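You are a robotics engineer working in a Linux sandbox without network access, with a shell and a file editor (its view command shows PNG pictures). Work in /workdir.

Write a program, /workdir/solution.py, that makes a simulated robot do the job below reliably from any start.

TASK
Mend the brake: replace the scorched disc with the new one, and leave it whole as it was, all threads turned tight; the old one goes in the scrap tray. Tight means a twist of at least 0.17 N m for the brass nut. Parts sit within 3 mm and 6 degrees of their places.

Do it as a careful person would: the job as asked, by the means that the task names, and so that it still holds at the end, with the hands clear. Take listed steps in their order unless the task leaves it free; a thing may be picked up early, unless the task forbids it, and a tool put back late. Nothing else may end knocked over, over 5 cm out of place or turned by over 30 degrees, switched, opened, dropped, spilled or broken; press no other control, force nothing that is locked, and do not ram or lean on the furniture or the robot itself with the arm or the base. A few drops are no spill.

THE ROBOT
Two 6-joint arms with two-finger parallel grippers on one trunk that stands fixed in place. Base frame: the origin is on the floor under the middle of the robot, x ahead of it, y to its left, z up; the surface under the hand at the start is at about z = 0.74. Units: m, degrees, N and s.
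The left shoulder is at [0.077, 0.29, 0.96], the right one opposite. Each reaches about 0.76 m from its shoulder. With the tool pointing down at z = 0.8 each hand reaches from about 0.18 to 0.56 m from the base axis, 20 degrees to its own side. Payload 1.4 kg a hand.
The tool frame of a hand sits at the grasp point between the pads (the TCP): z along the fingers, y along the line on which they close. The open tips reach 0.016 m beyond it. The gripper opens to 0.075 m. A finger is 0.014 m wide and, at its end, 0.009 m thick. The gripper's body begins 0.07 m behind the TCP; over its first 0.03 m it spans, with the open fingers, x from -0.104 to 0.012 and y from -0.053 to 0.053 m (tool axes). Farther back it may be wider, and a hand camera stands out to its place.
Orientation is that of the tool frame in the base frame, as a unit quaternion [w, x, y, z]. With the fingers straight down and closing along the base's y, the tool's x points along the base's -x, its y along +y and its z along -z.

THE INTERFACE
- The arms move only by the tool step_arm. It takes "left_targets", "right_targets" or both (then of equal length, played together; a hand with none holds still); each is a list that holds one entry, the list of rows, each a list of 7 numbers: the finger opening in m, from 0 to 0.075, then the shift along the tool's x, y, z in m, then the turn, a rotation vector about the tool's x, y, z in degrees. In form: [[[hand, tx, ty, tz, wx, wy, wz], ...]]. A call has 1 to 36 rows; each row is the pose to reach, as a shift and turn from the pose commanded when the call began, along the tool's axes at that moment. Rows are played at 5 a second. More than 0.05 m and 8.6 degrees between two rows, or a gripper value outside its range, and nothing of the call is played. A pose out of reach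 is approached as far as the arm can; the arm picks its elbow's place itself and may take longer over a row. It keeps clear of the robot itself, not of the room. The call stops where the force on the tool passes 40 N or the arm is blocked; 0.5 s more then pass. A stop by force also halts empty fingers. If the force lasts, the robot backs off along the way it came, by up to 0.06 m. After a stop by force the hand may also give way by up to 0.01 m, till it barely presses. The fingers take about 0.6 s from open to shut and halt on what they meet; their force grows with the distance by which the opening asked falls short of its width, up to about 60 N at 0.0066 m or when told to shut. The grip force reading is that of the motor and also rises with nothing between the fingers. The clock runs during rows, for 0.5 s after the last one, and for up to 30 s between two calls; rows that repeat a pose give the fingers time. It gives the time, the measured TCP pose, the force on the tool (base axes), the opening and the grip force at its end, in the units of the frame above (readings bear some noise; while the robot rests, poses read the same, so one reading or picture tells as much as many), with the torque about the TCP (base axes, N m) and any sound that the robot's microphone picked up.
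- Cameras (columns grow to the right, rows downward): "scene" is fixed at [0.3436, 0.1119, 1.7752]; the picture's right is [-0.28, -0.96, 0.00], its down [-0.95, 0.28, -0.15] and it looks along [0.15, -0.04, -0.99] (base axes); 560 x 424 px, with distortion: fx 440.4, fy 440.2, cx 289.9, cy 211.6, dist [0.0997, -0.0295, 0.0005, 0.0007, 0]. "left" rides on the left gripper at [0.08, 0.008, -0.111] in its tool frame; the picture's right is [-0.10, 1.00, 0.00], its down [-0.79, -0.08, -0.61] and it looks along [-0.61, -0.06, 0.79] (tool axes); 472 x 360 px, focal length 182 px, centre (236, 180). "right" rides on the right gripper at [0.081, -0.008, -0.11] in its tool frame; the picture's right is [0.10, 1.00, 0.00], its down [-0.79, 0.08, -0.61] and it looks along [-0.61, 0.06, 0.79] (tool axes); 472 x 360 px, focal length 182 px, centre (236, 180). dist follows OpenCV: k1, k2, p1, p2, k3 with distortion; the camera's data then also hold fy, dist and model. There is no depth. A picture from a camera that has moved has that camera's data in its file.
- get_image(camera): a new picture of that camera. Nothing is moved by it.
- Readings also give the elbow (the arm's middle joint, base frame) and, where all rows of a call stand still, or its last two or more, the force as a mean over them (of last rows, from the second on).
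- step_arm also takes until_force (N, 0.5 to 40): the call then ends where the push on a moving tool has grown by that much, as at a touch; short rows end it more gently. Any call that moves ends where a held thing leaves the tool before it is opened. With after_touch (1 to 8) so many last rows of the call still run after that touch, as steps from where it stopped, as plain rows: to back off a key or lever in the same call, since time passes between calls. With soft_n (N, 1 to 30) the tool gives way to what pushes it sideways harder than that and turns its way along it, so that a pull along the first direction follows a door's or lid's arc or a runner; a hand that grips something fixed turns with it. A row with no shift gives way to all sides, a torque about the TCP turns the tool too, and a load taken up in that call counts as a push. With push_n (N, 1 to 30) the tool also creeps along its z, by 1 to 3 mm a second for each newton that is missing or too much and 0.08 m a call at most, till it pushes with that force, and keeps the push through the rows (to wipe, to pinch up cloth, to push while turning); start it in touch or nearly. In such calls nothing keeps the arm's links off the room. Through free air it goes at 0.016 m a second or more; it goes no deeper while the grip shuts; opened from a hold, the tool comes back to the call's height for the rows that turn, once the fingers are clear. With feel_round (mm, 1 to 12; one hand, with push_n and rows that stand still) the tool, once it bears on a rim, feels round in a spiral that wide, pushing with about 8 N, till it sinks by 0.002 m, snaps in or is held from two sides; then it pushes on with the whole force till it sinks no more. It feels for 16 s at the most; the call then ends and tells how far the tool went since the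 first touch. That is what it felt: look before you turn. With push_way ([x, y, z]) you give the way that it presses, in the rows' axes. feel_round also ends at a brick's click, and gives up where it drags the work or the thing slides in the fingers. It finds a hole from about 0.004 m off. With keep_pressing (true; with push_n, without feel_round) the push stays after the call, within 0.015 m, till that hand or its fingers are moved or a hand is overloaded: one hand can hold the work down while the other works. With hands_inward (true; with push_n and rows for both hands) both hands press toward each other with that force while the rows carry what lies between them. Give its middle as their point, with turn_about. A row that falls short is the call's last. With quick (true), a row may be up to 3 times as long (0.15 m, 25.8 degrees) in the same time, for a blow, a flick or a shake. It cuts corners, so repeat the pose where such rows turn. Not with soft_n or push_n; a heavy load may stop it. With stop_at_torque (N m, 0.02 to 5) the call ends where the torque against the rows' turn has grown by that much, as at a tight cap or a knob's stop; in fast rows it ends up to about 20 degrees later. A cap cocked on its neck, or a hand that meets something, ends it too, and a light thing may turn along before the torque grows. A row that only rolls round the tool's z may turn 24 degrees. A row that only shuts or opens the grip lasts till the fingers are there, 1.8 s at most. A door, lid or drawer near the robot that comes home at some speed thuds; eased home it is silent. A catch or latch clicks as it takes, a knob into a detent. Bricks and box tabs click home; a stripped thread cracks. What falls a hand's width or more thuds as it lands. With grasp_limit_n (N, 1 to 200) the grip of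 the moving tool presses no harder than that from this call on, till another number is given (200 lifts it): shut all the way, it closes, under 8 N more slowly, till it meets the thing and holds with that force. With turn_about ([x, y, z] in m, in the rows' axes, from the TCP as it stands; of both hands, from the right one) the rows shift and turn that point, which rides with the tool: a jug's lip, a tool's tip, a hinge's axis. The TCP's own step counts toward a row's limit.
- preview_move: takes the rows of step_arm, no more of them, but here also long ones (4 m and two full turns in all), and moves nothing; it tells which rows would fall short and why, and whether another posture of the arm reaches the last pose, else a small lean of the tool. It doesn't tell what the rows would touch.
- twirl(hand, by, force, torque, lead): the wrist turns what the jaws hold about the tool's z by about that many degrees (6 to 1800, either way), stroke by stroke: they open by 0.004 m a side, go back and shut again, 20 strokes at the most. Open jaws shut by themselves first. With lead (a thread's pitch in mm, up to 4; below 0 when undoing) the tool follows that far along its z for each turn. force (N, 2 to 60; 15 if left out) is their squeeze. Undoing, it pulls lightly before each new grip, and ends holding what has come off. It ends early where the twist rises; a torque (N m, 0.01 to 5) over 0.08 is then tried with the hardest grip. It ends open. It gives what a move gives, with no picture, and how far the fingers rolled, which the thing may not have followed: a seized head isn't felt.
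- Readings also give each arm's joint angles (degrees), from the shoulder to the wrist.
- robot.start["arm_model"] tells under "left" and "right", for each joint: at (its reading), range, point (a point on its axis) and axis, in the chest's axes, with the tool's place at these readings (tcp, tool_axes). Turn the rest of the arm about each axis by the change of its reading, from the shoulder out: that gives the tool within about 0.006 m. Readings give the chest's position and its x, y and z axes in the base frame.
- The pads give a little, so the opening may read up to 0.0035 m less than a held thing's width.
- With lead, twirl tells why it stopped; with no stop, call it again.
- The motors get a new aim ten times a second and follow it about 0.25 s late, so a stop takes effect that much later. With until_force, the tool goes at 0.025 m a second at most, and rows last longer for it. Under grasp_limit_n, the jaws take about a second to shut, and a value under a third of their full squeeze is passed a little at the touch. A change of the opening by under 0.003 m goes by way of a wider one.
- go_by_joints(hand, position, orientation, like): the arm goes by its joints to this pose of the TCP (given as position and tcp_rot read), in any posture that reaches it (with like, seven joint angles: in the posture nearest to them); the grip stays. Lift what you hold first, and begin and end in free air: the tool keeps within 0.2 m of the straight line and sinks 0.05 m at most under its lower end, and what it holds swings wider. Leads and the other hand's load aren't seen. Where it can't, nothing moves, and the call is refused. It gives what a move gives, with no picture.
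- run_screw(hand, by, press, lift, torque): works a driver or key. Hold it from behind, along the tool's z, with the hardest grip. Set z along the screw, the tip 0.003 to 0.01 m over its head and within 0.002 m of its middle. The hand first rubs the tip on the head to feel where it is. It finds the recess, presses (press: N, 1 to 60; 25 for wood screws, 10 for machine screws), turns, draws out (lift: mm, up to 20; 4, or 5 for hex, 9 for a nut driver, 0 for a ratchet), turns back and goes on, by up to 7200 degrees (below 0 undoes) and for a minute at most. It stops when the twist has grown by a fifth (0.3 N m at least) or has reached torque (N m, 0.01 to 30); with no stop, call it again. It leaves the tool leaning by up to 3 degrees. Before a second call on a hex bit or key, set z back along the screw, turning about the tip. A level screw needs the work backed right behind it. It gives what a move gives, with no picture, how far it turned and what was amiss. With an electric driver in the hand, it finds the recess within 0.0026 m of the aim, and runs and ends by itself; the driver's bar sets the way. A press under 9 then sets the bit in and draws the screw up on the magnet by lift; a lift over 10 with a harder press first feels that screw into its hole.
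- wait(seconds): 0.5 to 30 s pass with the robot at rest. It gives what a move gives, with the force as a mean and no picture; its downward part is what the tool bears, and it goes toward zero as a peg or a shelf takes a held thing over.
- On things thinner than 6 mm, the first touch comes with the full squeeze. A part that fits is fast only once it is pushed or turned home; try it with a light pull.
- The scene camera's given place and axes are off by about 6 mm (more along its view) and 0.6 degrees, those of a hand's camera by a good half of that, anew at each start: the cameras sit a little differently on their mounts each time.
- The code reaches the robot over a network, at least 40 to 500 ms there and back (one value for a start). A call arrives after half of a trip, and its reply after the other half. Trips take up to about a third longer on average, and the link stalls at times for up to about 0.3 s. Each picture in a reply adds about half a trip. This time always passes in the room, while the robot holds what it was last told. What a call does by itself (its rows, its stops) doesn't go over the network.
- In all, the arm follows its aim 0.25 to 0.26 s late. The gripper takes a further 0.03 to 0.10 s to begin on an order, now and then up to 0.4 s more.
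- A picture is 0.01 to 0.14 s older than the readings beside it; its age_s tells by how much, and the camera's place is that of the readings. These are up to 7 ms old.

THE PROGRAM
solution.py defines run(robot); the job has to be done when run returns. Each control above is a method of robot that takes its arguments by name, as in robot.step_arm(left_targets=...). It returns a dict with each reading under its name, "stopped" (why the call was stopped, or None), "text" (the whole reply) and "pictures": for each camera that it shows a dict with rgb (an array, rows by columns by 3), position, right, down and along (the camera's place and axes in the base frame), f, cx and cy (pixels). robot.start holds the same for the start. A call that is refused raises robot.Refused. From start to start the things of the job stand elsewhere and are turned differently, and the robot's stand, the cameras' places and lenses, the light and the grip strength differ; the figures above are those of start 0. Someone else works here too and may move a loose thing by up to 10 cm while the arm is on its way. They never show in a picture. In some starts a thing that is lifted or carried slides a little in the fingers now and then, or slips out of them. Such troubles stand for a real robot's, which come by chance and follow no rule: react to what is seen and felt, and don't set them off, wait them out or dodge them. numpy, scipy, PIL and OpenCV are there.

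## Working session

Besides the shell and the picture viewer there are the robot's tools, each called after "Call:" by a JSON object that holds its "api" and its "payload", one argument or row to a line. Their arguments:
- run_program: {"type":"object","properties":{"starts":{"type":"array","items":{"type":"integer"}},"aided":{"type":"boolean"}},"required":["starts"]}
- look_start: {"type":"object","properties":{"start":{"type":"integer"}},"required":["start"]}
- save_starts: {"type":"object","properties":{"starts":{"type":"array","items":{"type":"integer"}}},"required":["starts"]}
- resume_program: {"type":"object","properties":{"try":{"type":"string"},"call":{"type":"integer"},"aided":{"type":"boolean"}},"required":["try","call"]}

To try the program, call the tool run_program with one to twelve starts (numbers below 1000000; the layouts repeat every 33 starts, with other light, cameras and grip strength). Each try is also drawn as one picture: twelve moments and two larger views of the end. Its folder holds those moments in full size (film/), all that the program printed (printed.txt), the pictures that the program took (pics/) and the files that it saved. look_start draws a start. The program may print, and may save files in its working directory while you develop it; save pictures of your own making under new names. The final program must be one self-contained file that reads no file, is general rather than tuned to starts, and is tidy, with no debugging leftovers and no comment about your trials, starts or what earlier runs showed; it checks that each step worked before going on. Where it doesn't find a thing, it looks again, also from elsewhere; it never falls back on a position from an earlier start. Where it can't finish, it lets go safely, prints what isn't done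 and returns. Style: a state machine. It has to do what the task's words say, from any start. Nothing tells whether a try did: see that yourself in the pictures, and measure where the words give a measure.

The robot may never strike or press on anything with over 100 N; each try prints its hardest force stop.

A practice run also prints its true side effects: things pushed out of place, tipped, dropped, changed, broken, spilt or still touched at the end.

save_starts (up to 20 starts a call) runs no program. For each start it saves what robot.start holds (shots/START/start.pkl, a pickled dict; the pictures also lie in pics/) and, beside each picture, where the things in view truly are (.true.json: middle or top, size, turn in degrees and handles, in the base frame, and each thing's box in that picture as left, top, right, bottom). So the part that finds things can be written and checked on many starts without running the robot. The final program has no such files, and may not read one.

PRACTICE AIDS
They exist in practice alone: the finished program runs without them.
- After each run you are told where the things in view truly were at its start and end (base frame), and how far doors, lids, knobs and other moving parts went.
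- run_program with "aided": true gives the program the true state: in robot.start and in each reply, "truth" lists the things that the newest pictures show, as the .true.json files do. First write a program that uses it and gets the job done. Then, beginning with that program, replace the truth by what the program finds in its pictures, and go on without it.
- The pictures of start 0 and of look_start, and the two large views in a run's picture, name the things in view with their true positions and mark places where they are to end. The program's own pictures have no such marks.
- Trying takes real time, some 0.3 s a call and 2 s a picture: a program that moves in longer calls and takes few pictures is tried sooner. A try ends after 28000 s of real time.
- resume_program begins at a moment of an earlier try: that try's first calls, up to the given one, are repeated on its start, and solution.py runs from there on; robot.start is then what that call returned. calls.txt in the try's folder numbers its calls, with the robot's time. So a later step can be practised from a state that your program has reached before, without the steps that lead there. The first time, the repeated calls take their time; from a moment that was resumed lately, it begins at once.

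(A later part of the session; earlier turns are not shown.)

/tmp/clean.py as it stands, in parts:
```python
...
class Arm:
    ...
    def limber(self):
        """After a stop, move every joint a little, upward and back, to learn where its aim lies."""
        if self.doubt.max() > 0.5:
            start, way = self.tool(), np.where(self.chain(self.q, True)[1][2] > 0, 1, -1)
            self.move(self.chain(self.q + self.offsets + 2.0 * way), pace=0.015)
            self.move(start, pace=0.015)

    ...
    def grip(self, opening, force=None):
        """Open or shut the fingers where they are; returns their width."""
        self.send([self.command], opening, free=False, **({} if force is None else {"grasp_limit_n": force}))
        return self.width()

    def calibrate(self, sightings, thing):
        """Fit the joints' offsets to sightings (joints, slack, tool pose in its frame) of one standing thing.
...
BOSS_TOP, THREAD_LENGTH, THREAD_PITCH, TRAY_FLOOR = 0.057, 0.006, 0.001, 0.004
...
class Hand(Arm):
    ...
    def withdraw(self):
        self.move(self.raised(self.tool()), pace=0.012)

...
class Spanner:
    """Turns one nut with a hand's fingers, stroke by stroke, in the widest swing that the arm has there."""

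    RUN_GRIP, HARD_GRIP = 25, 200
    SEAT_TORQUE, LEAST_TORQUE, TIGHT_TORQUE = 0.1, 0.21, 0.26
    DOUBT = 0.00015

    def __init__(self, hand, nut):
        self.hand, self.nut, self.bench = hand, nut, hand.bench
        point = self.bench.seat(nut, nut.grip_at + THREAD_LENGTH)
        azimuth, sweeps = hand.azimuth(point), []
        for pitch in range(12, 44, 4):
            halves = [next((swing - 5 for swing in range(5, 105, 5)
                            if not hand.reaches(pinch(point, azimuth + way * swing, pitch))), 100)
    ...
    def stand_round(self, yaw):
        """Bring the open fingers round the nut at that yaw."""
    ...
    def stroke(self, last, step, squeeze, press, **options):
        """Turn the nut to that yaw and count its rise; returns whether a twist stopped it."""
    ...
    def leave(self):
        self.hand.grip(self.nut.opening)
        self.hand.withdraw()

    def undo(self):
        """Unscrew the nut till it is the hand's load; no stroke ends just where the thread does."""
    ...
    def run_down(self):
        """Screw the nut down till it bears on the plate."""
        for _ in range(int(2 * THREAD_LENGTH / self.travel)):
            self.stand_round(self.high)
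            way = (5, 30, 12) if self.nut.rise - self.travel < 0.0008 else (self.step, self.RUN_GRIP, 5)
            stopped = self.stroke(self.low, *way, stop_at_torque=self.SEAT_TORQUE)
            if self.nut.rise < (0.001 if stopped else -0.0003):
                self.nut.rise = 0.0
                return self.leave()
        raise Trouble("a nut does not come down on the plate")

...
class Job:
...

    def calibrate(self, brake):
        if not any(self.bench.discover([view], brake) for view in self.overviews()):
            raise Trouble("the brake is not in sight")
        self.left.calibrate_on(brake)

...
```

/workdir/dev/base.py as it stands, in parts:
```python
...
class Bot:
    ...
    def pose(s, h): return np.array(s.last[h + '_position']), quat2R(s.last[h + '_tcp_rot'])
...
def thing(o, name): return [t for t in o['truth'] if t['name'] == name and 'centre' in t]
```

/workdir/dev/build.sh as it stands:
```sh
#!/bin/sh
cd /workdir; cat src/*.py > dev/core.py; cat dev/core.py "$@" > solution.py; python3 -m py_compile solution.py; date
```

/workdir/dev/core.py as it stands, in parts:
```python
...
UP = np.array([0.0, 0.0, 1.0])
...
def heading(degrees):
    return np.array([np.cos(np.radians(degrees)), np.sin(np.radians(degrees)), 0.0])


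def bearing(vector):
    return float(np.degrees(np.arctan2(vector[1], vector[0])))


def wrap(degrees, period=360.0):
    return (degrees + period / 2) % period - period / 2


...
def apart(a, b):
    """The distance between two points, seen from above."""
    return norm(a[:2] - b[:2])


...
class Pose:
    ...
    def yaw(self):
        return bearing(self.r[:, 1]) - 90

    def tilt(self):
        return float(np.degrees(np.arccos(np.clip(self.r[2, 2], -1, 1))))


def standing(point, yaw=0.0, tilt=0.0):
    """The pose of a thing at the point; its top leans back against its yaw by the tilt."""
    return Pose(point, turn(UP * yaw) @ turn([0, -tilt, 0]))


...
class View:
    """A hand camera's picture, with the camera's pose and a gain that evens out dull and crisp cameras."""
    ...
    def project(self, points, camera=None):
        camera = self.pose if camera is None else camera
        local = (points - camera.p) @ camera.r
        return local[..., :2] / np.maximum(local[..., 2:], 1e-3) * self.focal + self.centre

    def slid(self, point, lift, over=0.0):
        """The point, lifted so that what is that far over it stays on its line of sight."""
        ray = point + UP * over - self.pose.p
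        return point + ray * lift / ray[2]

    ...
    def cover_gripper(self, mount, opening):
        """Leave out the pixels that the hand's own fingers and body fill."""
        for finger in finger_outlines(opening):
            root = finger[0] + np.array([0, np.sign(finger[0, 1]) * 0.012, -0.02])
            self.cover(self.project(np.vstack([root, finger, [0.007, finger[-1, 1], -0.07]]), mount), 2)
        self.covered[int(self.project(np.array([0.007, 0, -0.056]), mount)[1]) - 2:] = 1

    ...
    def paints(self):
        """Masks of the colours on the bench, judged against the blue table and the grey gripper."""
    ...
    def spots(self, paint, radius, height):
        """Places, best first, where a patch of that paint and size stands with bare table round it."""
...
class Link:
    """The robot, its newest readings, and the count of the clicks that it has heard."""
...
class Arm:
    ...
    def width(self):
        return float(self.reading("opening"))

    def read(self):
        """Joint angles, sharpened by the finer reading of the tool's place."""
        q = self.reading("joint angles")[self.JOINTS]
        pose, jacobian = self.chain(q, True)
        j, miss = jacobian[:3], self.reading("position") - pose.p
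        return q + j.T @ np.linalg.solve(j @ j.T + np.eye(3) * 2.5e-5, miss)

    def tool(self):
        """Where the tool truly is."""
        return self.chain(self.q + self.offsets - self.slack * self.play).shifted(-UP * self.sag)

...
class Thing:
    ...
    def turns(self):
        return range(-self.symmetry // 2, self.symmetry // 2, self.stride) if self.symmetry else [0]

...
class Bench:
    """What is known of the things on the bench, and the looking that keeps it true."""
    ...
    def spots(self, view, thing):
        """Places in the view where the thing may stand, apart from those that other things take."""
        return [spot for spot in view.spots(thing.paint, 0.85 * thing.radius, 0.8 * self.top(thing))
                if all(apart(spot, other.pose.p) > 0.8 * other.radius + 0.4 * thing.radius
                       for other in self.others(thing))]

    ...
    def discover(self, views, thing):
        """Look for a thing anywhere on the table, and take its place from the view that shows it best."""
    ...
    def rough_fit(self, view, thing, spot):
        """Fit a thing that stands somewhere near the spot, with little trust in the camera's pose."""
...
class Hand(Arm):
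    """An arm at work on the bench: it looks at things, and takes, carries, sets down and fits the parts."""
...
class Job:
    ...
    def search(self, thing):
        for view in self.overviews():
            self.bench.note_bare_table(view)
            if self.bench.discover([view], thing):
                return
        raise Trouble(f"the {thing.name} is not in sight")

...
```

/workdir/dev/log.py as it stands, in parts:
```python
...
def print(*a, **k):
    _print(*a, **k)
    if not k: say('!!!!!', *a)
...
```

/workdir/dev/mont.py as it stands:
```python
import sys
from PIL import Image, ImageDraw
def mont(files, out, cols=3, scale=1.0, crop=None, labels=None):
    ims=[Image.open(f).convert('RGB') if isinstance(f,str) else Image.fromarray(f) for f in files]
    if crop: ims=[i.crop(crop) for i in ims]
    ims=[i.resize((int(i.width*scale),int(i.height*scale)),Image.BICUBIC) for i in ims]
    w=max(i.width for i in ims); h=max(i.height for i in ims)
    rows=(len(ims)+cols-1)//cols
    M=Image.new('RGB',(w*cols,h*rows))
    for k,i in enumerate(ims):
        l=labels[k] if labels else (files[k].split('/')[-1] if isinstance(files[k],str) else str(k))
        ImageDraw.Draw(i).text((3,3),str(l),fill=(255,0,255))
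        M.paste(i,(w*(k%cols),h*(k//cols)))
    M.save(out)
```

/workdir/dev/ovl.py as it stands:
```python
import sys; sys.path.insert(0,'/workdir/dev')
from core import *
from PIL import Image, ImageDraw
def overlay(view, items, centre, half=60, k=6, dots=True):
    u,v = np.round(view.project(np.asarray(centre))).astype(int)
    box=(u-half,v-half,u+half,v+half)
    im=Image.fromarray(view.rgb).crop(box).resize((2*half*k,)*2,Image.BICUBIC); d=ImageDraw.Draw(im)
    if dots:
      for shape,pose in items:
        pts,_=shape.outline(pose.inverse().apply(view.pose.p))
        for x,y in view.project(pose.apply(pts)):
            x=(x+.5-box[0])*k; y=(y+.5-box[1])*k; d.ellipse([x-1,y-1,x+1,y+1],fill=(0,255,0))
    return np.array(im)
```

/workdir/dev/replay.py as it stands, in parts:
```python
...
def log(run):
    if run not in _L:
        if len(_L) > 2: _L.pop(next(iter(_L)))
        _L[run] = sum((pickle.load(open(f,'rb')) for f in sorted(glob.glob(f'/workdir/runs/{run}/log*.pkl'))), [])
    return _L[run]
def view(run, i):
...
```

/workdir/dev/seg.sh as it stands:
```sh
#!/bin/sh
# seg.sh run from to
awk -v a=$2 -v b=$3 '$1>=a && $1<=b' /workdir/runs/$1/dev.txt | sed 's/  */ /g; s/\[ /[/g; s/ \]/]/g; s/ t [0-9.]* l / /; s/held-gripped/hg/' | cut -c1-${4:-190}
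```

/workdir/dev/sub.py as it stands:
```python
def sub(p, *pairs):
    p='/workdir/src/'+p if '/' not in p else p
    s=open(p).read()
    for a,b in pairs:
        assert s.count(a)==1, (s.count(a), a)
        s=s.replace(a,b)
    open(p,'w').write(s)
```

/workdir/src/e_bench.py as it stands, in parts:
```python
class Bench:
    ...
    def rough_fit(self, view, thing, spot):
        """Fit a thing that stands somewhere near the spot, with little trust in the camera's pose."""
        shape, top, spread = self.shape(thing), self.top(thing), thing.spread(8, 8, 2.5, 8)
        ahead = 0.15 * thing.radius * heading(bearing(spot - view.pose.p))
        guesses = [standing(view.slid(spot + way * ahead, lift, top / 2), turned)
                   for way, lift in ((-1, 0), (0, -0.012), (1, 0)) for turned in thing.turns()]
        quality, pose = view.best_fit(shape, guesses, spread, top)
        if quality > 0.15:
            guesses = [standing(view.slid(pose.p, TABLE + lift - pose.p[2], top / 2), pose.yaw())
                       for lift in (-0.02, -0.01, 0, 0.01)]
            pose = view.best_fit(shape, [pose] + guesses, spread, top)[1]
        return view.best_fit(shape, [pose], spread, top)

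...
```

```bash
cd /workdir; dev/seg.sh 031_start343 415 504 190 | grep -v "sits nut" 
```

```text
415 trim<approach_seat [583.6 159.5 843.] y40 [-0.6 -1.7 -0.1 -0.1 0. -0.3] F [-7.7, 3.6, -0.6] Mz 0.01 op 0.0224 30.8 rise 27.9
416 trim<approach_seat [584. 160.4 842.3] y40 [-0.2 -0.7 -0.8 -0.1 0.1 -0.2] F [-3.5, 1.2, -0.2] Mz -0.06 op 0.0224 31.0 rise 27.2
417 aim_at_seat<start [583.6 160.8 825.8] y41 [-0.5 -0.6 -0.8 -0. 0. -0.] F [0.3, -0.3, 1.8] Mz 0.0 op 0.0224 31.2 rise 10.7
418 truth N 593 159 809 y-38 t1
418 load nut q [0.76 0.78] 589.9 165.9 796.3 y-5.4 t0.3 hg [-0.1 -0.2 -0.1 0.1 0.2 -0.]
418 see brake ok q [0.46 0.24 0.26 0.14 0.14 0.46 0.46] 551.3 167.1 740.4 y0.4 t0.7
419 start<start [584.3 160.9 820.3] y40 [0.4 -0.6 -0.6 0.1 0.3 -0.5] F [0.0, -1.5, 4.9] Mz 0.01 op 0.0224 31.0 rise 5.4
420 start<start [589.1 173.2 819.9] y-80 [0.2 -1.7 -1. 0.1 -0.4 -0.1] F [-5.1, -2.0, -0.7] Mz 0.06 op 0.0224 31.7 rise 5.0
421 truth N 594 160 804 y-158 | B 555 160 767 y-89
421 see brake ok q [0.62] 550.8 165.8 740.1 y-0.3 t0.3
422 grip<let_go<let_stand [589.4 173.6 819.7] y-79 F [-2.8, -0.1, 0.2] Mz 0.04 op 0.0367 0.0 rise 5.3
422 ===== run_down nut real 1591
423 stand_round<run_down [585.2 159.4 821.8] y51 [0.3 0.3 1.5 -0.3 -0.3 -0.1] F [-8.4, 4.2, 0.1] Mz -0.05 op 0.0437 0.1 
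424 truth P 555 160 788 y-89 | N 525 288 753 y-44
424 see brake ok q [0.57] 551.2 167.0 741.1 y0.5 t0.9
425 seize<stroke [584.4 159.5 820.3] y51 [-0.7 -0.5 -1.1 0.1 0.3 0.1] F [-7.5, 4.9, 4.1] Mz 0.03 op 0.0227 25.9 
426 >> step_arm stopped in row 20 (left hand): the torque grew by the amount asked; the commanded pose is now the measured one
426 stroke<run_down [587.1 173.3 819.3] y-76 [-1.6 -1.4 -1.8 0.3 -2.4 3.4] F [7.8, 0.3, 2.9] Mz -0.06 op 0.0231 26.0 
427 stand_round<run_down [582.4 161.9 816.9] y52 [-2.6 1.9 -4.2 0.1 1.2 1.3] F [-5.8, 3.9, -0.5] Mz -0.05 op 0.0438 0.1 
428 truth D 555 161 774 y-25 | P 555 161 788 y-89 | N 594 162 804 y76 | B 555 161 767 y-89
428 see brake ok q [0.55] 551.2 167.6 741.5 y1.1 t0.8
429 trim<stand_round [586.4 160.7 826.7] y51 [1.4 -0.3 5.2 -0.1 -0.3 0.1] F [8.6, -4.3, -0.2] Mz -0.04 op 0.0438 0.1 
430 trim<stand_round [584.4 160.9 819.5] y51 [-0.6 -0.1 -1.9 0.3 0.3 0.1] F [-3.0, 2.4, 1.1] Mz 0.03 op 0.0438 0.0 
431 seize<stroke [585. 160.6 819.7] y51 [-0. -0.3 -1.8 0.2 0.2 0.] F [7.7, -3.8, 3.3] Mz 0.0 op 0.0225 24.4 
432 stroke<run_down [588.4 176.1 817.5] y-79 [-0.4 0.4 -3.6 0.7 -0.2 -0.1] F [-4.4, -0.4, 1.2] Mz -0.02 op 0.0224 24.8 
433 stand_round<run_down [584.7 160.2 819.9] y51 [-0.4 -0.8 -1.2 -0. 0.2 0.3] F [-8.5, 4.3, 1.4] Mz -0.05 op 0.0437 0.0 
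434 truth P 555 161 788 y-88 | N 594 163 803 y-51 | B 555 161 767 y-88 | T 498 -26 754 y106
434 see brake ok q [0.56] 551.0 168.2 741.1 y2.1 t0.9
435 seize<stroke [583.9 161.3 819.9] y51 [-0.8 -0.8 -0.9 0.2 0.3 -0.2] F [7.2, -5.3, 3.8] Mz 0.04 op 0.023 25.2 
436 stroke<run_down [588.3 177.5 817.6] y-79 [-0.1 0.6 -2.9 0.2 0. -0.1] F [-4.2, -0.8, -0.5] Mz 0.05 op 0.023 25.1 
437 stand_round<run_down [585.7 161.7 818.4] y51 [1. -0.5 -2. 0.3 0.1 0.] F [-7.4, 5.8, 0.3] Mz -0.05 op 0.0437 0.2 
438 truth N 594 163 803 y178 | N 506 339 753 y-27
438 see brake ok q [0.56] 551.0 168.6 741.3 y2.0 t1.0
439 trim<stand_round [584.3 162.5 818.7] y51 [-0.5 0.1 -1.9 0.2 0.1 -0.] F [6.7, -3.7, -0.1] Mz 0.03 op 0.0437 0.1 
440 seize<stroke [584.4 162. 817.4] y51 [-0.4 -0.4 -3.1 0.2 0.2 -0.2] F [5.1, -1.8, 2.9] Mz 0.03 op 0.0229 25.1 
441 stroke<run_down [586.9 183.9 815.3] y-79 [-1.6 6.9 -4.9 1.4 -0. 0.1] F [-6.2, -0.4, 0.0] Mz 0.09 op 0.0229 25.0 
442 stand_round<run_down [582.9 164.1 819.8] y51 [-1.8 1.7 -0.4 0.1 0.1 -0.1] F [-9.3, 4.6, -0.4] Mz 0.0 op 0.044 0.1 
443 truth D 554 166 774 y-19 | P 554 165 788 y-82 | N 593 171 803 y47 | B 554 166 767 y-82
443 see brake ok q [0.56] 549.9 172.5 741.0 y8.0 t1.0
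444 trim<stand_round [582.6 170.5 821.7] y51 [-0.7 0.1 1.7 0.1 -0.1 -0.1] F [7.3, -4.4, -0.6] Mz 0.03 op 0.044 0.0 
445 seize<stroke [582.2 170. 818.4] y51 [-1.1 -0.4 -1.5 -0. 0.1 -0.] F [-6.4, 1.3, 6.5] Mz 0.05 op 0.0229 25.7 
446 >> step_arm stopped in row 20 (left hand): the torque grew by the amount asked; the commanded pose is now the measured one
446 stroke<run_down [584.7 182.7 817.4] y-71 [-2.3 -2.4 -2.3 0.2 -2.5 7.8] F [5.7, 0.9, 2.1] Mz -0.05 op 0.0232 26.4 
447 stand_round<run_down [580.1 174.1 813.7] y53 [-3.2 3.7 -5.9 0.3 1.3 2.1] F [-7.7, 3.3, 0.5] Mz -0.03 op 0.0442 0.0 
448 truth P 554 166 788 y-82 | N 593 171 802 y-73 | N 525 288 753 y-44
448 see brake ok q [0.57] 549.9 172.9 741.0 y8.0 t1.1
449 trim<stand_round [585.4 170.2 821.9] y51 [2.1 -0.5 2.3 0.1 -0.2 0.] F [6.3, -3.4, -0.9] Mz 0.02 op 0.0442 0.1 
450 trim<stand_round [583.5 169.5 820.3] y51 [0.2 -1.2 0.7 0.1 -0.1 -0.1] F [6.8, -3.8, -0.9] Mz 0.02 op 0.0442 0.0 
451 seize<stroke [582.7 169.6 818.6] y50 [-0.6 -1.1 -0.9 0.2 0.3 -0.3] F [0.0, -0.7, 0.7] Mz 0.03 op 0.0231 26.0 
452 >> step_arm stopped in row 20 (left hand): the torque grew by the amount asked; the commanded pose is now the measured one
452 stroke<run_down [583.4 189.2 816.7] y-75 [-3.6 3.8 -2.5 1. -1.7 4.7] F [6.2, 1.3, 2.3] Mz -0.11 op 0.0232 26.3 
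453 stand_round<run_down [581.3 169.8 813.5] y52 [-2. -0.9 -5.8 -0.1 1.1 1.1] F [-7.6, 4.5, 1.2] Mz -0.02 op 0.0439 0.1 
454 truth D 553 169 774 y-14 | P 553 169 788 y-76 | N 591 178 802 y163 | B 553 169 767 y-77
454 see brake ok q [0.55] 548.9 176.8 741.0 y12.9 t1.1
455 trim<stand_round [584. 176.1 824.] y51 [2.3 -1.7 4.7 0.2 -0.4 -0.1] F [7.2, -4.2, -0.2] Mz 0.02 op 0.0439 0.0 
456 trim<stand_round [580.4 177.3 818.6] y51 [-1.3 -0.5 -0.8 0.2 -0. -0.1] F [2.7, -0.3, -1.2] Mz -0.01 op 0.0439 0.1 
457 seize<stroke [580.1 176.8 816.6] y51 [-1.6 -1. -2.7 0. 0.2 -0.1] F [-2.2, -0.7, 5.2] Mz 0.02 op 0.0226 20.8 
458 stroke<run_down [585. 193.8 815.2] y-79 [-0.4 1.3 -3.8 0.7 -0.2 -0.2] F [-9.2, -1.3, 0.8] Mz 0.07 op 0.0226 24.8 
459 stand_round<run_down [579.4 176.1 819.1] y51 [-2.3 -1.7 0.1 0.1 -0.2 -0.] F [-7.1, 4.0, -0.5] Mz -0.04 op 0.0446 0.1 
460 truth D 553 170 774 y-13 | N 591 179 802 y33 | B 553 170 767 y-76
460 see brake ok q [0.56] 548.7 177.0 740.8 y13.6 t1.0
461 trim<stand_round [580.1 176.5 819.1] y51 [-1.3 -2.1 0.3 0.2 -0.1 -0.2] F [-6.1, 2.3, 0.7] Mz 0.02 op 0.0446 0.0 
462 seize<stroke [579.3 176.4 817.7] y50 [-2.1 -2.2 -1.1 0.1 0.2 -0.1] F [-1.6, 0.0, 5.8] Mz 0.05 op 0.0228 20.4 
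463 stroke<run_down [584.3 194.5 816.9] y-79 [-0.8 1.2 -1.5 0.5 -0.4 0.5] F [-7.2, -0.8, -1.6] Mz 0.04 op 0.0226 26.0 
464 stand_round<run_down [578. 180. 819.6] y51 [-3.4 1.4 0.9 -0.1 0.1 0.2] F [-8.1, 4.5, 0.8] Mz -0.02 op 0.0437 0.0 
465 truth N 591 179 801 y-95 | N 506 339 753 y-27 | T 498 -26 754 y106
465 see brake ok q [0.54] 548.8 177.1 740.7 y13.5 t1.0
466 trim<stand_round [580. 179.4 818.4] y51 [-1.4 0.9 -0.2 0.1 0. 0.1] F [-7.3, 4.5, -0.3] Mz -0.04 op 0.0437 0.1 
467 seize<stroke [580.7 177.7 817.4] y51 [-0.7 -0.8 -1.2 -0. 0. 0.1] F [-6.6, 4.1, 5.0] Mz -0.11 op 0.0228 25.6 
468 >> step_arm stopped in row 18 (left hand): the torque grew by the amount asked; the commanded pose is now the measured one
468 stroke<run_down [582.2 190.9 816.3] y-66 [-2.9 -2.4 -1.9 0. -1.7 13.5] F [4.5, 1.3, 3.5] Mz -0.07 op 0.0229 25.3 
469 stand_round<run_down [580.1 180.6 813.4] y53 [-1.2 2. -5.3 -0.2 0.8 1.8] F [-2.3, 2.3, 0.3] Mz -0.05 op 0.044 0.1 
470 truth D 553 170 774 y-12 | P 553 170 788 y-75 | N 591 180 801 y149
470 see brake ok q [0.54] 549.1 177.4 740.8 y14.2 t0.9
471 trim<stand_round [581.1 178.6 822.4] y51 [-0.4 -0.9 3.7 0.3 0.1 -0.1] F [5.3, -2.6, -1.6] Mz 0.02 op 0.044 0.0 
472 trim<stand_round [580.4 179.1 818.3] y50 [-1.2 -0.4 -0.4 0.5 0.4 -0.4] F [1.0, -1.9, 1.8] Mz 0.08 op 0.044 0.0 
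473 seize<stroke [580.2 178.6 816.3] y50 [-1.3 -1. -2.4 0.2 0.2 -0.1] F [6.8, -3.2, 2.3] Mz 0.07 op 0.0229 25.1 
474 stroke<run_down [584.7 194. 814.3] y-79 [-0.6 -0.2 -4. 1.2 -0.2 -0.1] F [-8.6, 0.3, -1.0] Mz 0.09 op 0.0229 25.2 
475 stand_round<run_down [580.1 180.6 816.5] y51 [-1.5 1.1 -2.2 0.1 0. -0.2] F [-6.6, 4.5, 0.4] Mz -0.03 op 0.0437 0.0 
476 truth N 591 180 800 y20
476 see brake ok q [0.55] 549.0 177.5 740.6 y14.5 t1.0
477 trim<stand_round [580.1 179. 816.8] y51 [-1.3 -0.7 -1.8 0.1 -0. -0.2] F [-7.5, 4.9, -0.5] Mz -0.05 op 0.0437 0.1 
478 seize<stroke [580. 178.7 815.9] y50 [-1.4 -1. -2.6 0.2 0.5 -0.2] F [-1.8, 0.4, 3.9] Mz 0.03 op 0.0227 25.0 
479 stroke<run_down [582.9 198.6 814.9] y-79 [-2.2 4.2 -3.3 1.6 0.3 0.3] F [-6.8, 1.7, 0.5] Mz 0.03 op 0.0227 25.4 
480 stand_round<run_down [582.3 178.1 820.7] y51 [0.9 -1.6 2.2 0.1 -0.1 -0.1] F [-7.9, 3.4, 0.4] Mz -0.04 op 0.0438 0.1 
481 truth D 552 173 774 y-8 | P 552 173 788 y-71 | N 589 186 800 y-109 | N 525 288 753 y-44 | B 552 173 767 y-71
481 see brake ok q [0.56] 548.6 180.9 740.7 y18.6 t1.1
482 trim<stand_round [580.5 185. 821.9] y51 [0.4 -0.7 3.1 0.2 -0.1 -0.1] F [6.2, -3.9, -1.0] Mz 0.01 op 0.0438 0.1 
483 trim<stand_round [580.3 185.2 819.5] y51 [0.2 -0.5 0.7 0.3 -0.1 -0.1] F [-0.1, -1.2, 2.3] Mz -0.01 op 0.0438 0.1 
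484 seize<stroke [579.6 185.3 819.2] y51 [-0.5 -0.4 0.4 0.2 0.2 -0.2] F [4.2, -1.8, 2.5] Mz 0.03 op 0.0227 24.9 
485 stroke<run_down [583.7 198.9 817.1] y-79 [-0.2 -1.5 -1.3 0.2 0.1 -0.1] F [-7.4, -1.5, -1.2] Mz 0.08 op 0.0223 25.0 
486 stand_round<run_down [579.8 183.4 820.1] y51 [-0.3 -2.3 1.3 0.1 0.1 0.] F [-6.7, 4.0, -0.8] Mz -0.04 op 0.0442 0.1 
487 truth N 589 186 800 y122
487 see brake ok q [0.55] 548.6 181.0 740.5 y18.4 t1.1
488 seize<stroke [578.9 184.2 819.9] y50 [-1.2 -1.4 1.3 0.3 0.3 -0.3] F [8.0, -3.7, 3.1] Mz 0.04 op 0.0226 26.4 
489 stroke<run_down [583.3 199.6 817.8] y-79 [-0.6 -0.8 -0.5 0.8 0.1 0.2] F [-7.9, 0.2, 0.4] Mz 0.06 op 0.0226 25.6 
490 stand_round<run_down [582.5 184.2 817.6] y51 [2.4 -1.5 -1.1 0.1 0.1 0.1] F [-8.0, 3.6, 0.3] Mz -0.03 op 0.0436 0.1 
491 truth P 553 173 788 y-71 | N 589 186 799 y-6
491 see brake ok q [0.53] 548.5 180.9 740.4 y18.4 t0.9
492 trim<stand_round [581. 184.7 818.1] y51 [0.9 -1. -0.3 0.2 0.1 -0.] F [5.7, -2.5, -0.1] Mz 0.04 op 0.0436 0.1 
493 seize<stroke [578. 184.2 814.7] y50 [-2.1 -1.5 -3.8 -0.2 0.2 -0.5] F [6.7, -3.4, 8.9] Mz 0.05 op 0.0228 30.9 
494 stroke<run_down [583.8 199. 814.6] y-80 [-0.1 -1.5 -3.4 0. 0.1 -0.4] F [-3.1, -1.2, -0.2] Mz 0.02 op 0.0228 31.0 
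495 stand_round<run_down [579.5 183.6 820.] y51 [-0.6 -2.1 1.6 0.1 -0.2 -0.] F [-7.2, 3.9, -0.1] Mz -0.03 op 0.044 0.0 
496 truth N 589 186 799 y-136 | B 552 173 767 y-72
496 see brake ok q [0.54] 548.7 181.2 740.5 y18.3 t1.1
497 seize<stroke [577.6 183.5 816.] y51 [-2.7 -2.4 -2.6 0.1 0.5 -0.2] F [-5.2, 1.3, 11.3] Mz 0.03 op 0.0228 31.3 
498 stroke<run_down [583.5 200.2 817.] y-79 [-0.5 -0.4 -1.2 -0.1 0.2 0.4] F [1.8, -0.1, 2.0] Mz 0.05 op 0.0228 30.5 
499 stand_round<run_down [582.4 186.9 818.] y51 [2.1 1. -0.6 -0.2 -0.2 0.] F [-4.1, 2.8, -0.1] Mz -0.06 op 0.0439 0.2 
500 truth D 552 174 774 y-9 | P 553 173 788 y-72 | N 589 186 799 y93 | N 506 339 753 y-27 | T 498 -26 754 y106
500 see brake ok q [0.52] 548.8 180.9 740.3 y18.1 t1.0
501 seize<stroke [579.8 186.8 816.2] y51 [-0.5 1.3 -2.2 -0.2 0.5 0.1] F [1.9, 1.7, 5.1] Mz -0.1 op 0.0231 30.9 
502 >> step_arm stopped in row 26 (left hand): the torque grew by the amount asked; the commanded pose is now the measured one
502 stroke<run_down [582.6 195.7 815.3] y-70 [-1.5 -4.5 -2.7 -0.3 -1.5 9.] F [5.3, 0.6, 1.3] Mz -0.1 op 0.0231 31.1 
503 grip<leave<run_down [582.5 195.4 815.2] y-70 F [2.0, -0.6, 0.9] Mz -0.05 op 0.044 0.0 
504 withdraw<leave [579.1 196.4 837.9] y-70 [-3.5 1. -4.2 0. 0.4 0.3] F [-0.5, 0.5, -2.4] Mz -0.04 op 0.044 0.1 
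504 ===== start nut real 1980
```

```bash
cd /workdir; cat > dev/t_creep.py <<'E'
import glob,re,sys,collections
import numpy as np
stats=collections.defaultdict(list); stops=collections.Counter()
for d in sorted(sum([glob.glob('/workdir/runs/%s_*'%r) for r in ('025','028','029','031')],[])):
    state=None; last=None; since=99; pend=None; rise=None; far=False; tot=[]; x0=None
    for l in open(d+'/dev.txt'):
        l=re.sub(r'\s+',' ',l)
        if '=====' in l: state=l.split()[2]; since=99
        m=re.search(r'sits nut .* count (\S+)',l)
        if m: rise=float(m[1])
        if 'torque grew' in l:
            since=-1; stops[('high' if rise>1.3 else 'low')]+=1
            row=int(re.search(r'row (\d+)',l)[1])
            if rise>1.3: stats['stoprows'].append((d[-3:],row))
        m=re.search(r' stroke<(\w+) t \S+ l \[ ?(\S+) (\S+)',l)
        if m:
            since+=1; r=np.hypot(float(m[2])-77,float(m[3])-290)
            pend=(m[1],'far' if r>500 else 'near','afterstop' if since<=4 else 'clean')
            if m[1]=='run_down': stops['strokes']+=1
        m=re.search(r'see brake ok q \[.*\] (\S+) (\S+) (\S+) y(\S+)',l)
        if m:
            y=float(m[4])
            if pend and last is not None and abs(y-last)<30: stats[pend].append(y-last)
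            pend=None; last=y
print(stops)
print(collections.Counter(a for a,b in stats['stoprows']), collections.Counter(b for a,b in stats.pop('stoprows')))
for k,v in sorted(stats.items()):
    v=np.array(v); print(k,len(v),'mean %.2f sd %.2f'%(v.mean(),v.std()),'n>1.5:',(abs(v)>1.5).sum(),'n>3:',(abs(v)>3).sum(),'max %.1f'%abs(v).max())
E
python3 dev/t_creep.py; cat dev/replay.py | head -70
```

```text
Counter({'strokes': 1632, 'low': 141, 'high': 27})
Counter({'315': 4, '332': 4, '343': 4, '301': 2, '313': 2, '328': 2, '303': 1, '305': 1, '308': 1, '309': 1, '314': 1, '320': 1, '326': 1, '331': 1, '337': 1}) Counter({19: 7, 20: 7, 22: 5, 17: 4, 18: 4})
('run_down', 'far', 'afterstop') 93 mean 0.24 sd 1.00 n>1.5: 4 n>3: 3 max 6.0
('run_down', 'far', 'clean') 289 mean -0.03 sd 0.19 n>1.5: 0 n>3: 0 max 0.8
('run_down', 'near', 'afterstop') 136 mean 0.02 sd 0.35 n>1.5: 0 n>3: 0 max 1.4
('run_down', 'near', 'clean') 1114 mean -0.01 sd 0.20 n>1.5: 0 n>3: 0 max 0.9
('undo', 'far', 'clean') 400 mean -0.02 sd 0.24 n>1.5: 0 n>3: 0 max 1.2
('undo', 'near', 'clean') 1414 mean 0.00 sd 0.16 n>1.5: 0 n>3: 0 max 1.1
"""Views of a logged run with the calibration of its last checkpoint."""
import sys, pickle, glob; sys.path.insert(0,'/workdir/dev')
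import core
from core import *
from ovl import overlay
from mont import mont
np.set_printoptions(precision=4, suppress=True, linewidth=200)
class _In(pickle.Unpickler):
    def persistent_load(self, pid): return None if pid == 'Link()' else getattr(core, pid)
def ck(run, n=None):
    ns = sorted(int(f.split('ck_')[1][:-4]) for f in glob.glob(f'/workdir/runs/{run}/ck_*.pkl'))
    k = max(x for x in ns if n is None or x <= n)
    return _In(open(f'/workdir/runs/{run}/ck_{k}.pkl','rb')).load()[0]
_L = {}
def log(run):
    if run not in _L:
        if len(_L) > 2: _L.pop(next(iter(_L)))
        _L[run] = sum((pickle.load(open(f,'rb')) for f in sorted(glob.glob(f'/workdir/runs/{run}/log*.pkl'))), [])
    return _L[run]
def view(run, i):
    L = log(run); name, kw, o = L[i]; assert name == 'get_image', name
    side = kw['camera']; A = getattr(ck(run), side)
    class R: start = L[0][2]
    A.link = Link(R); A.link.readings = next(L[j][2] for j in range(i, -1, -1) if 'left_position' in L[j][2])
    A.q = A.read(); A.slack = np.zeros(6)
    v = View(o['pictures'][side], A.tool() @ A.mount, A.gain); v.cover_gripper(A.mount, A.width())
    v.rgb, v.truth, v.tool, v.i, v.arm = o['pictures'][side]['rgb'], o.get('truth'), A.tool(), i, A
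    return v
def shots(run, a=0, b=10**9): return [i for i, e in enumerate(log(run)) if e[0] == 'get_image' and a <= i <= b]
def true(v, name): return [t for t in v.truth if t['name'] == name and 'centre' in t]
```

```bash
cd /workdir/dev; export OMP_NUM_THREADS=1; cat > t_333.py <<'E'
from replay import *
run='031_start333'; L=log(run)
class R: start=L[0][2]
link=Link(R); B=Bench(); A=Hand(link,'left',B); print('gain',A.gain)
ims=[]
for i in (3,5,7,9,12,14,16):
    link.readings=next(L[j][2] for j in range(i,-1,-1) if 'left_position' in L[j][2]); A.q=A.read()
    pic=L[i][2]['pictures']['left']; v=View(pic,A.tool()@A.mount,A.gain); v.cover_gripper(A.mount,A.width())
    sp=B.spots(v,B.brake); print(i,[np.round(s[:2]*1000) for s in sp])
    im=pic['rgb'].copy()
    for s in sp:
        q,p=B.rough_fit(v,B.brake,s); print('    ',round(q,2),np.round(p.p*1000),round(p.yaw()),round(p.tilt(),1))
        cv2.circle(im,tuple(np.int32(v.project(s+UP*0.028))),3,(255,0,0),-1)
    im2=pic['rgb'].copy(); im2[v.paints['table']]=(0,0,255)
    if i in (3,7): ims.append(np.hstack([im,im2]))
cv2.imwrite('/tmp/a.png',np.vstack(ims)[...,::-1])
E
python3 t_333.py
```

```text
gain 1.5892519125621645
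3 [array([448., -73.]), array([500.,  78.]), array([ 495., -451.]), array([294., 235.]), array([ 284., -165.])]
     0.26 [432. -47. 768.] 46 6.6
     0.37 [511.  67. 727.] -15 2.8
     0.28 [ 498. -467.  737.] -21 4.9
     0.17 [301. 255. 719.] -49 2.9
     0.13 [ 278. -176.  738.] 35 2.2
5 [array([671., -82.]), array([451., -77.]), array([635., 185.]), array([281., -22.]), array([495.,  85.])]
     0.0 [673. -74. 744.] -55 0.2
     0.2 [442. -56. 751.] -62 3.2
     0.33 [660. 147. 715.] -19 8.0
     0.12 [283. -43. 726.] -4 3.1
     0.35 [518.  68. 726.] -38 3.5
7 [array([426., -64.]), array([490.,  76.]), array([444., 471.]), array([550., 466.]), array([281., 370.])]
     0.32 [457. -62. 726.] -58 5.6
     0.41 [492.  68. 741.] -3 9.2
     0.05 [443. 466. 742.] -17 0.5
     0.05 [562. 475. 724.] 30 0.2
     0.11 [283. 375. 730.] 2 3.5
9 [array([ 418., -451.]), array([447., -74.]), array([499.,  78.]), array([ 698., -147.]), array([638., 158.])]
     0.43 [ 438. -466.  730.] 34 9.6
     0.25 [438. -65. 752.] -51 9.9
     0.35 [521.  67. 719.] -17 4.4
     0.29 [ 745. -160.  708.] -35 5.1
     0.22 [644. 156. 740.] -33 3.0
12 [array([450., -70.]), array([501.,  81.]), array([ 499., -452.]), array([295., 231.]), array([ 286., -161.])]
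     0.24 [440. -55. 757.] 29 8.6
     0.36 [515.  71. 724.] -23 3.0
     0.29 [ 508. -476.  731.] -20 5.4
     0.15 [299. 247. 733.] -47 2.9
     0.15 [ 282. -173.  722.] 35 3.7
14 [array([677., -94.]), array([632., 182.]), array([451., -76.]), array([281., -20.]), array([495.,  83.])]
     0.21 [673. -76. 741.] 56 3.9
     0.0 [651. 149. 710.] 6 0.9
     0.23 [435. -44. 760.] -62 4.2
     0.14 [281. -29. 729.] 38 0.8
     0.45 [505.  51. 732.] -8 6.2
16 [array([426., -63.]), array([492.,  76.]), array([443., 472.]), array([546., 467.]), array([281., 370.])]
     0.34 [433. -58. 749.] -61 5.1
     0.71 [497.  59. 731.] -1 1.6
     0.05 [437. 465. 740.] 27 1.0
     0.05 [541. 463. 740.] 30 1.0
     0.13 [287. 383. 722.] 45 3.7
```

View /tmp/a.png

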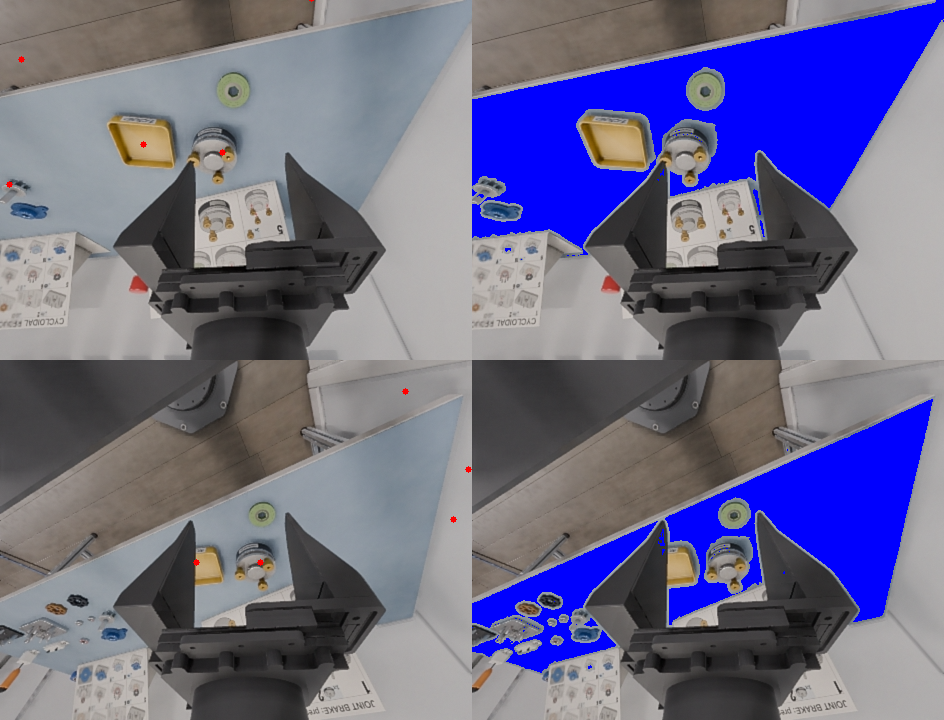

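```bash
cd /workdir/dev; export OMP_NUM_THREADS=1; cat > t_first.py <<'E'
from replay import *
import time
res=[]
for d in sorted(sum([glob.glob('/workdir/runs/%s_*'%r) for r in ('025','028','029','031')],[]))[int(sys.argv[1])::2]:
    L=pickle.load(open(d+'/log_00.pkl','rb'))
    class R: start=L[0][2]
    link=Link(R); A=Hand(link,'left',Bench()); T=next(t for e in L for t in e[2].get('truth',[]) if t['name']=='brake body')['centre']
    first=[i for i,e in enumerate(L) if e[0]=='get_image']
    out=[]
    for i in first:
        link.readings=next(L[j][2] for j in range(i,-1,-1) if 'left_position' in L[j][2]); A.q=A.read()
        if A.tool().p[2]<0.96: continue
        if len(out)>=4: break
        v=View(L[i][2]['pictures']['left'],A.tool()@A.mount,A.gain); v.cover_gripper(A.mount,A.width())
        B=Bench(); t=time.process_time(); ok=B.discover([v],B.brake)
        out.append('-' if not ok else '+' if apart(B.brake.pose.p,np.array(T))<0.05 and abs(wrap(B.brake.pose.yaw(),120))<12 else 'X')
    res.append(d[-3:]+''.join(out))
print(' '.join(res), 'cpu %.1f'%(time.process_time()-t))
E
(timeout 560 python3 t_first.py 0 > /tmp/f0.txt &) ; time timeout 560 python3 t_first.py 1; sleep 20; cat /tmp/f0.txt
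```

```text
301++-+ 303++-+ 305++X+ 307+++- 309++++ 311++++ 313++-- 315++-- 317++++ 319++++ 321++-+ 323++-X 325++-+ 327++-+ 329++++ 331++-+ 335++-+ 334++-+ 337++++ 339++++ 341++-+ 343++-- 345++++ cpu 2.1
300--+- 302++-+ 304++++ 306++++ 308++-+ 310++-- 312++++ 314++++ 316+++- 318++++ 320++++ 322+++- 324+++X 326+++- 328++-X 330++++ 332++-+ 333---- 336++-+ 338++X+ 340+++- 342++++ 344++++ cpu 4.0
real	4m34.559s
user	4m31.365s
sys	0m0.579s
```

```bash
cd /workdir/dev; export OMP_NUM_THREADS=1; python3 - <<'E'
from sub import sub
sub('e_bench.py',
("""        ahead = 0.15 * thing.radius * heading(bearing(spot - view.pose.p))
        guesses = [standing(view.slid(spot + way * ahead, lift, top / 2), turned)
                   for way, lift in ((-1, 0), (0, -0.012), (1, 0)) for turned in thing.turns()]
""","""        ahead, aside = (thing.radius * heading(bearing(spot - view.pose.p) + angle) for angle in (0, 90))
        starts = ((-0.15 * ahead, 0), (0, -0.012), (0.15 * ahead, 0), (-0.3 * aside, -0.006), (0.3 * aside, -0.006))
        guesses = [standing(view.slid(spot + shift, lift, top / 2), turned)
                   for shift, lift in starts for turned in thing.turns()]
"""))
E
./build.sh; sed -i "s/B=Bench(); t=time.process_time(); ok=B.discover(\[v\],B.brake)/B=Bench(); t=time.process_time(); Q=[]; rf=B.rough_fit; B.rough_fit=lambda *a:(Q.append(rf(*a)),Q[-1])[1]; ok=B.discover([v],B.brake); good=[q for q,p in Q if apart(p.p,np.array(T))<0.05 and abs(wrap(p.yaw(),120))<12]; bad=[q for q,p in Q if apart(p.p,np.array(T))>0.05]; G.append(max(good+[0])); W.append(max(bad+[0]))/; s/^res=\[\]/res=[]; G=[]; W=[]/" t_first.py; echo "print(np.round(sorted(G),2)); print(np.round(sorted(W)[-12:],2))" >> t_first.py
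(timeout 570 python3 t_first.py 0 > /tmp/f0.txt &) ; timeout 570 python3 t_first.py 1; sleep 15; cat /tmp/f0.txt
```

```text
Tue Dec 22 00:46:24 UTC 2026
301++-+ 303++++ 305++X+ 307+++- 309++++ 311++++ 313++-- 315++-- 317++++ 319++++ 321++X+ 323++X- 325++X+ 327++X+ 329++++ 331++-+ 335++++ 334++-+ 337++++ 339++++ 341++-+ 343+++- 345++++ cpu 3.4
[0.   0.   0.   0.   0.   0.   0.   0.   0.   0.   0.   0.   0.   0.   0.35 0.58 0.59 0.59 0.6  0.6  0.61 0.62 0.62 0.63 0.64 0.64 0.64 0.64 0.65 0.65 0.65 0.65 0.65 0.65 0.65 0.65 0.66 0.66 0.66
 0.66 0.67 0.67 0.68 0.68 0.68 0.68 0.68 0.68 0.68 0.68 0.68 0.68 0.69 0.69 0.69 0.69 0.69 0.69 0.69 0.69 0.69 0.69 0.69 0.7  0.7  0.7  0.7  0.7  0.7  0.7  0.7  0.71 0.71 0.71 0.71 0.71 0.71 0.71
 0.71 0.71 0.72 0.72 0.73 0.74 0.74 0.75 0.75 0.75 0.76 0.76 0.77 0.8 ]
[0.31 0.32 0.32 0.33 0.33 0.34 0.35 0.36 0.39 0.39 0.4  0.41]
300++++ 302++++ 304++++ 306++++ 308++-+ 310++-- 312++++ 314++++ 316+++- 318++++ 320++++ 322++-+ 324+++X 326++X- 328++-X 330++++ 332++-+ 333+-++ 336++-+ 338++X+ 340+++- 342++++ 344++++ cpu 6.1
[0.   0.   0.   0.   0.   0.   0.   0.   0.   0.37 0.38 0.39 0.44 0.5  0.57 0.58 0.58 0.58 0.58 0.6  0.61 0.62 0.63 0.63 0.63 0.64 0.64 0.64 0.64 0.64 0.64 0.64 0.65 0.65 0.65 0.65 0.65 0.65 0.66
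 0.66 0.66 0.66 0.66 0.66 0.66 0.66 0.67 0.67 0.67 0.67 0.67 0.68 0.68 0.68 0.68 0.68 0.68 0.68 0.69 0.7  0.7  0.7  0.7  0.7  0.7  0.7  0.71 0.71 0.71 0.71 0.71 0.71 0.72 0.72 0.72 0.72 0.72 0.72
 0.72 0.72 0.73 0.73 0.73 0.73 0.74 0.74 0.74 0.74 0.74 0.75 0.75 0.76]
[0.33 0.34 0.34 0.34 0.35 0.35 0.35 0.35 0.36 0.39 0.4  0.43]
```

```bash
cd /workdir/dev; export OMP_NUM_THREADS=1; python3 - <<'E'
from sub import sub
sub('g_nuts.py',
('''        """Screw the nut down till it bears on the plate."""
        for _ in range(int(2 * THREAD_LENGTH / self.travel)):
            self.stand_round(self.high)
            way = (5, 30, 12) if self.nut.rise - self.travel < 0.0008 else (self.step, self.RUN_GRIP, 5)
            stopped = self.stroke(self.low, *way, stop_at_torque=self.SEAT_TORQUE)
            if self.nut.rise < (0.001 if stopped else -0.0003):
                self.nut.rise = 0.0
                return self.leave()
''','''        """Screw the nut down till it bears on the plate; the last strokes go slowly and end at a slight twist."""
        for _ in range(int(2 * THREAD_LENGTH / self.travel)):
            self.stand_round(self.high)
            if self.nut.rise - self.travel < 0.0008:
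                stopped = self.stroke(self.low, 5, 30, 12, stop_at_torque=self.SEAT_TORQUE)
            else:
                stopped = self.stroke(self.low, self.step, self.RUN_GRIP, 5, stop_at_torque=self.JAM_TORQUE)
            if self.nut.rise < (0.001 if stopped else -0.0003):
                self.nut.rise = 0.0
                return self.leave()
            if stopped:
                self.leave()
'''),
("    SEAT_TORQUE, LEAST_TORQUE, TIGHT_TORQUE = 0.1, 0.21, 0.26\n","    SEAT_TORQUE, JAM_TORQUE, LEAST_TORQUE, TIGHT_TORQUE = 0.1, 0.2, 0.21, 0.26\n"),
('''        self.hand.grip(self.nut.opening)
        self.hand.withdraw()
''','''        self.hand.grip(self.nut.opening)
        self.hand.withdraw()
        self.hand.limber()
'''))
sub('h_job.py',
('''    def calibrate(self, brake):
''','''    def calibrate(self, brake):
        brake.pose = None
'''))
E
./build.sh; cp ../solution.py /tmp/clean.py; awk 'length>120' ../solution.py; (SOL=/tmp/clean.py timeout 500 python3 mock.py 11 12 13 14 > /tmp/m3.txt 2>&1 &); SOL=/tmp/clean.py timeout 500 python3 mock.py 21 22 23 24 2>&1 | cut -c1-100; sleep 8; cut -c1-100 /tmp/m3.txt; cat sum.sh; ./sum.sh 031 | cut -c1-170 | head -40
```

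```text
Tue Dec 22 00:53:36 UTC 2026
start 21 The brake is mended.
   clock 1186.5 calls 409 pics 158 cpu 14 [('l', 'collar', 24), ('l', 'new', 24), ('l', 'nut', 12), 
start 22 The brake is mended.
   clock 1184.0 calls 410 pics 158 cpu 15 [('l', 'collar', 24), ('l', 'new', 24), ('l', 'nut', 12), 
start 23 The brake is mended.
   clock 1767.1 calls 527 pics 202 cpu 17 [('l', 'collar', 24), ('l', 'new', 24), ('l', 'nut', 16), 
start 24 The brake is mended.
   clock 1453.1 calls 469 pics 186 cpu 18 [('l', 'collar', 24), ('l', 'new', 24), ('l', 'new', 48), 
start 11 The brake is mended.
   clock 1425.6 calls 458 pics 180 cpu 17 [('l', 'collar', 24), ('l', 'new', 24), ('l', 'nut', 12), 
start 12 The brake is mended.
   clock 1179.2 calls 406 pics 158 cpu 16 [('l', 'collar', 24), ('l', 'new', 24), ('l', 'nut', 12), 
start 13 The brake is mended.
   clock 1518.5 calls 471 pics 178 cpu 14 [('l', 'collar', 24), ('l', 'new', 24), ('l', 'nut', 12), 
start 14 The brake is mended.
   clock 1179.0 calls 406 pics 158 cpu 15 [('l', 'collar', 24), ('l', 'new', 24), ('l', 'nut', 12), 
#!/bin/sh
# sum.sh runprefix : troubles and notable events of each try
for r in /workdir/runs/$1*; do echo "## $(basename $r)"; grep -E "!!!!!|>>| hunt [a-z ]* (True|False)|FAILED|regain" $r/dev.txt | grep -v -E "heard: |The brake is mended|torque grew|stops so far: [0-9]*, the hardest at [0-9]* N$|>> step_arm stopped in row" | sed 's/  */ /g; s/; the commanded pose.*//; s/the left arm was stopped: //' | cut -c1-${2:-150} | head -${3:-16}; done
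## 031_start333
9 !!!!! calibrate: the brake is not in sight
## 031_start334
## 031_start336
## 031_start337
## 031_start338
107 !!!!! unscrew: stopped in row 14 (left hand): the held thing left the tool
120 hunt nut True 4 views 336 fits [0.84 0.84 0.84 0.84 0.84 0.84] 522.8 124.3 765.5 y-0.0 t179.5
128 hunt nut True 4 views 336 fits [0.77 0.77 0.78 0.78 0.78 0.78] 523.4 123.1 765.5 y0.0 t179.8
128 regain nut upset True fitted False
156 hunt nut True 4 views 336 fits [0.76 0.77 0.77 0.77 0.77 0.77] 477.6 195.3 746.3 y-15.3 t72.5
156 regain nut upset True fitted False
471 !!!!! fit: stopped in row 10 (left hand): the held thing left the tool
485 hunt new disc True 4 views 192 fits [0.81 0.82 0.82 0.82 0.82 0.82] 453.6 -94.4 739.1 y7.9 t1.0
493 hunt new disc True 4 views 196 fits [0.83 0.83 0.84 0.84 0.84 0.84] 453.7 -94.1 739.0 y10.3 t0.8
493 regain new disc upset False fitted False
## 031_start339
601 >> step_arm left hand out of reach, approached as far as the arm can: row 1 (row 1: the arm can't take that pose from this posture; short by 0.0 m
615 >> step_arm left hand out of reach, approached as far as the arm can: row 1 (row 1: the arm can't take that pose from this posture; short by 0.0 m
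628 >> step_arm left hand out of reach, approached as far as the arm can: row 1 (row 1: the arm can't take that pose from this posture; short by 0.0 m
## 031_start340
## 031_start341
## 031_start342
146 !!!!! unscrew: stopped in row 21 (left hand): the held thing left the tool
159 hunt nut True 4 views 336 fits [0.77 0.77 0.77 0.78 0.78 0.78] 502.2 267.9 746.3 y-193.4 t71.1
159 regain nut upset True fitted False
184 hunt nut True 4 views 336 fits [0.83 0.83 0.84 0.84 0.84 0.84] 380.9 250.7 750.5 y-94.2 t89.0
184 regain nut upset True fitted False
391 !!!!! fit: stopped in row 9 (left hand): the held thing left the tool
404 hunt end plate True 4 views 200 fits [0.62 0.62 0.62 0.62 0.62 0.62] 372.9 363.9 738.8 y-0.5 t0.8
404 regain end plate upset False fitted False
## 031_start343
672 !!!!! tighten: a nut did not come tight
702 !!!!! tighten: a nut did not come tight
## 031_start344
225 !!!!! take_off: stopped in row 10 (left hand): the held thing left the tool
238 hunt end plate True 4 views 252 fits [0.67 0.67 0.68 0.68 0.68 0.68] 402.7 162.6 779.8 y-0.2 t0.4
238 regain end plate upset True fitted False
## 031_start345
617 >> step_arm left hand out of reach, approached as far as the arm can: row 1 (row 1: the arm can't take that pose from this posture; short by 0.0 m
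```

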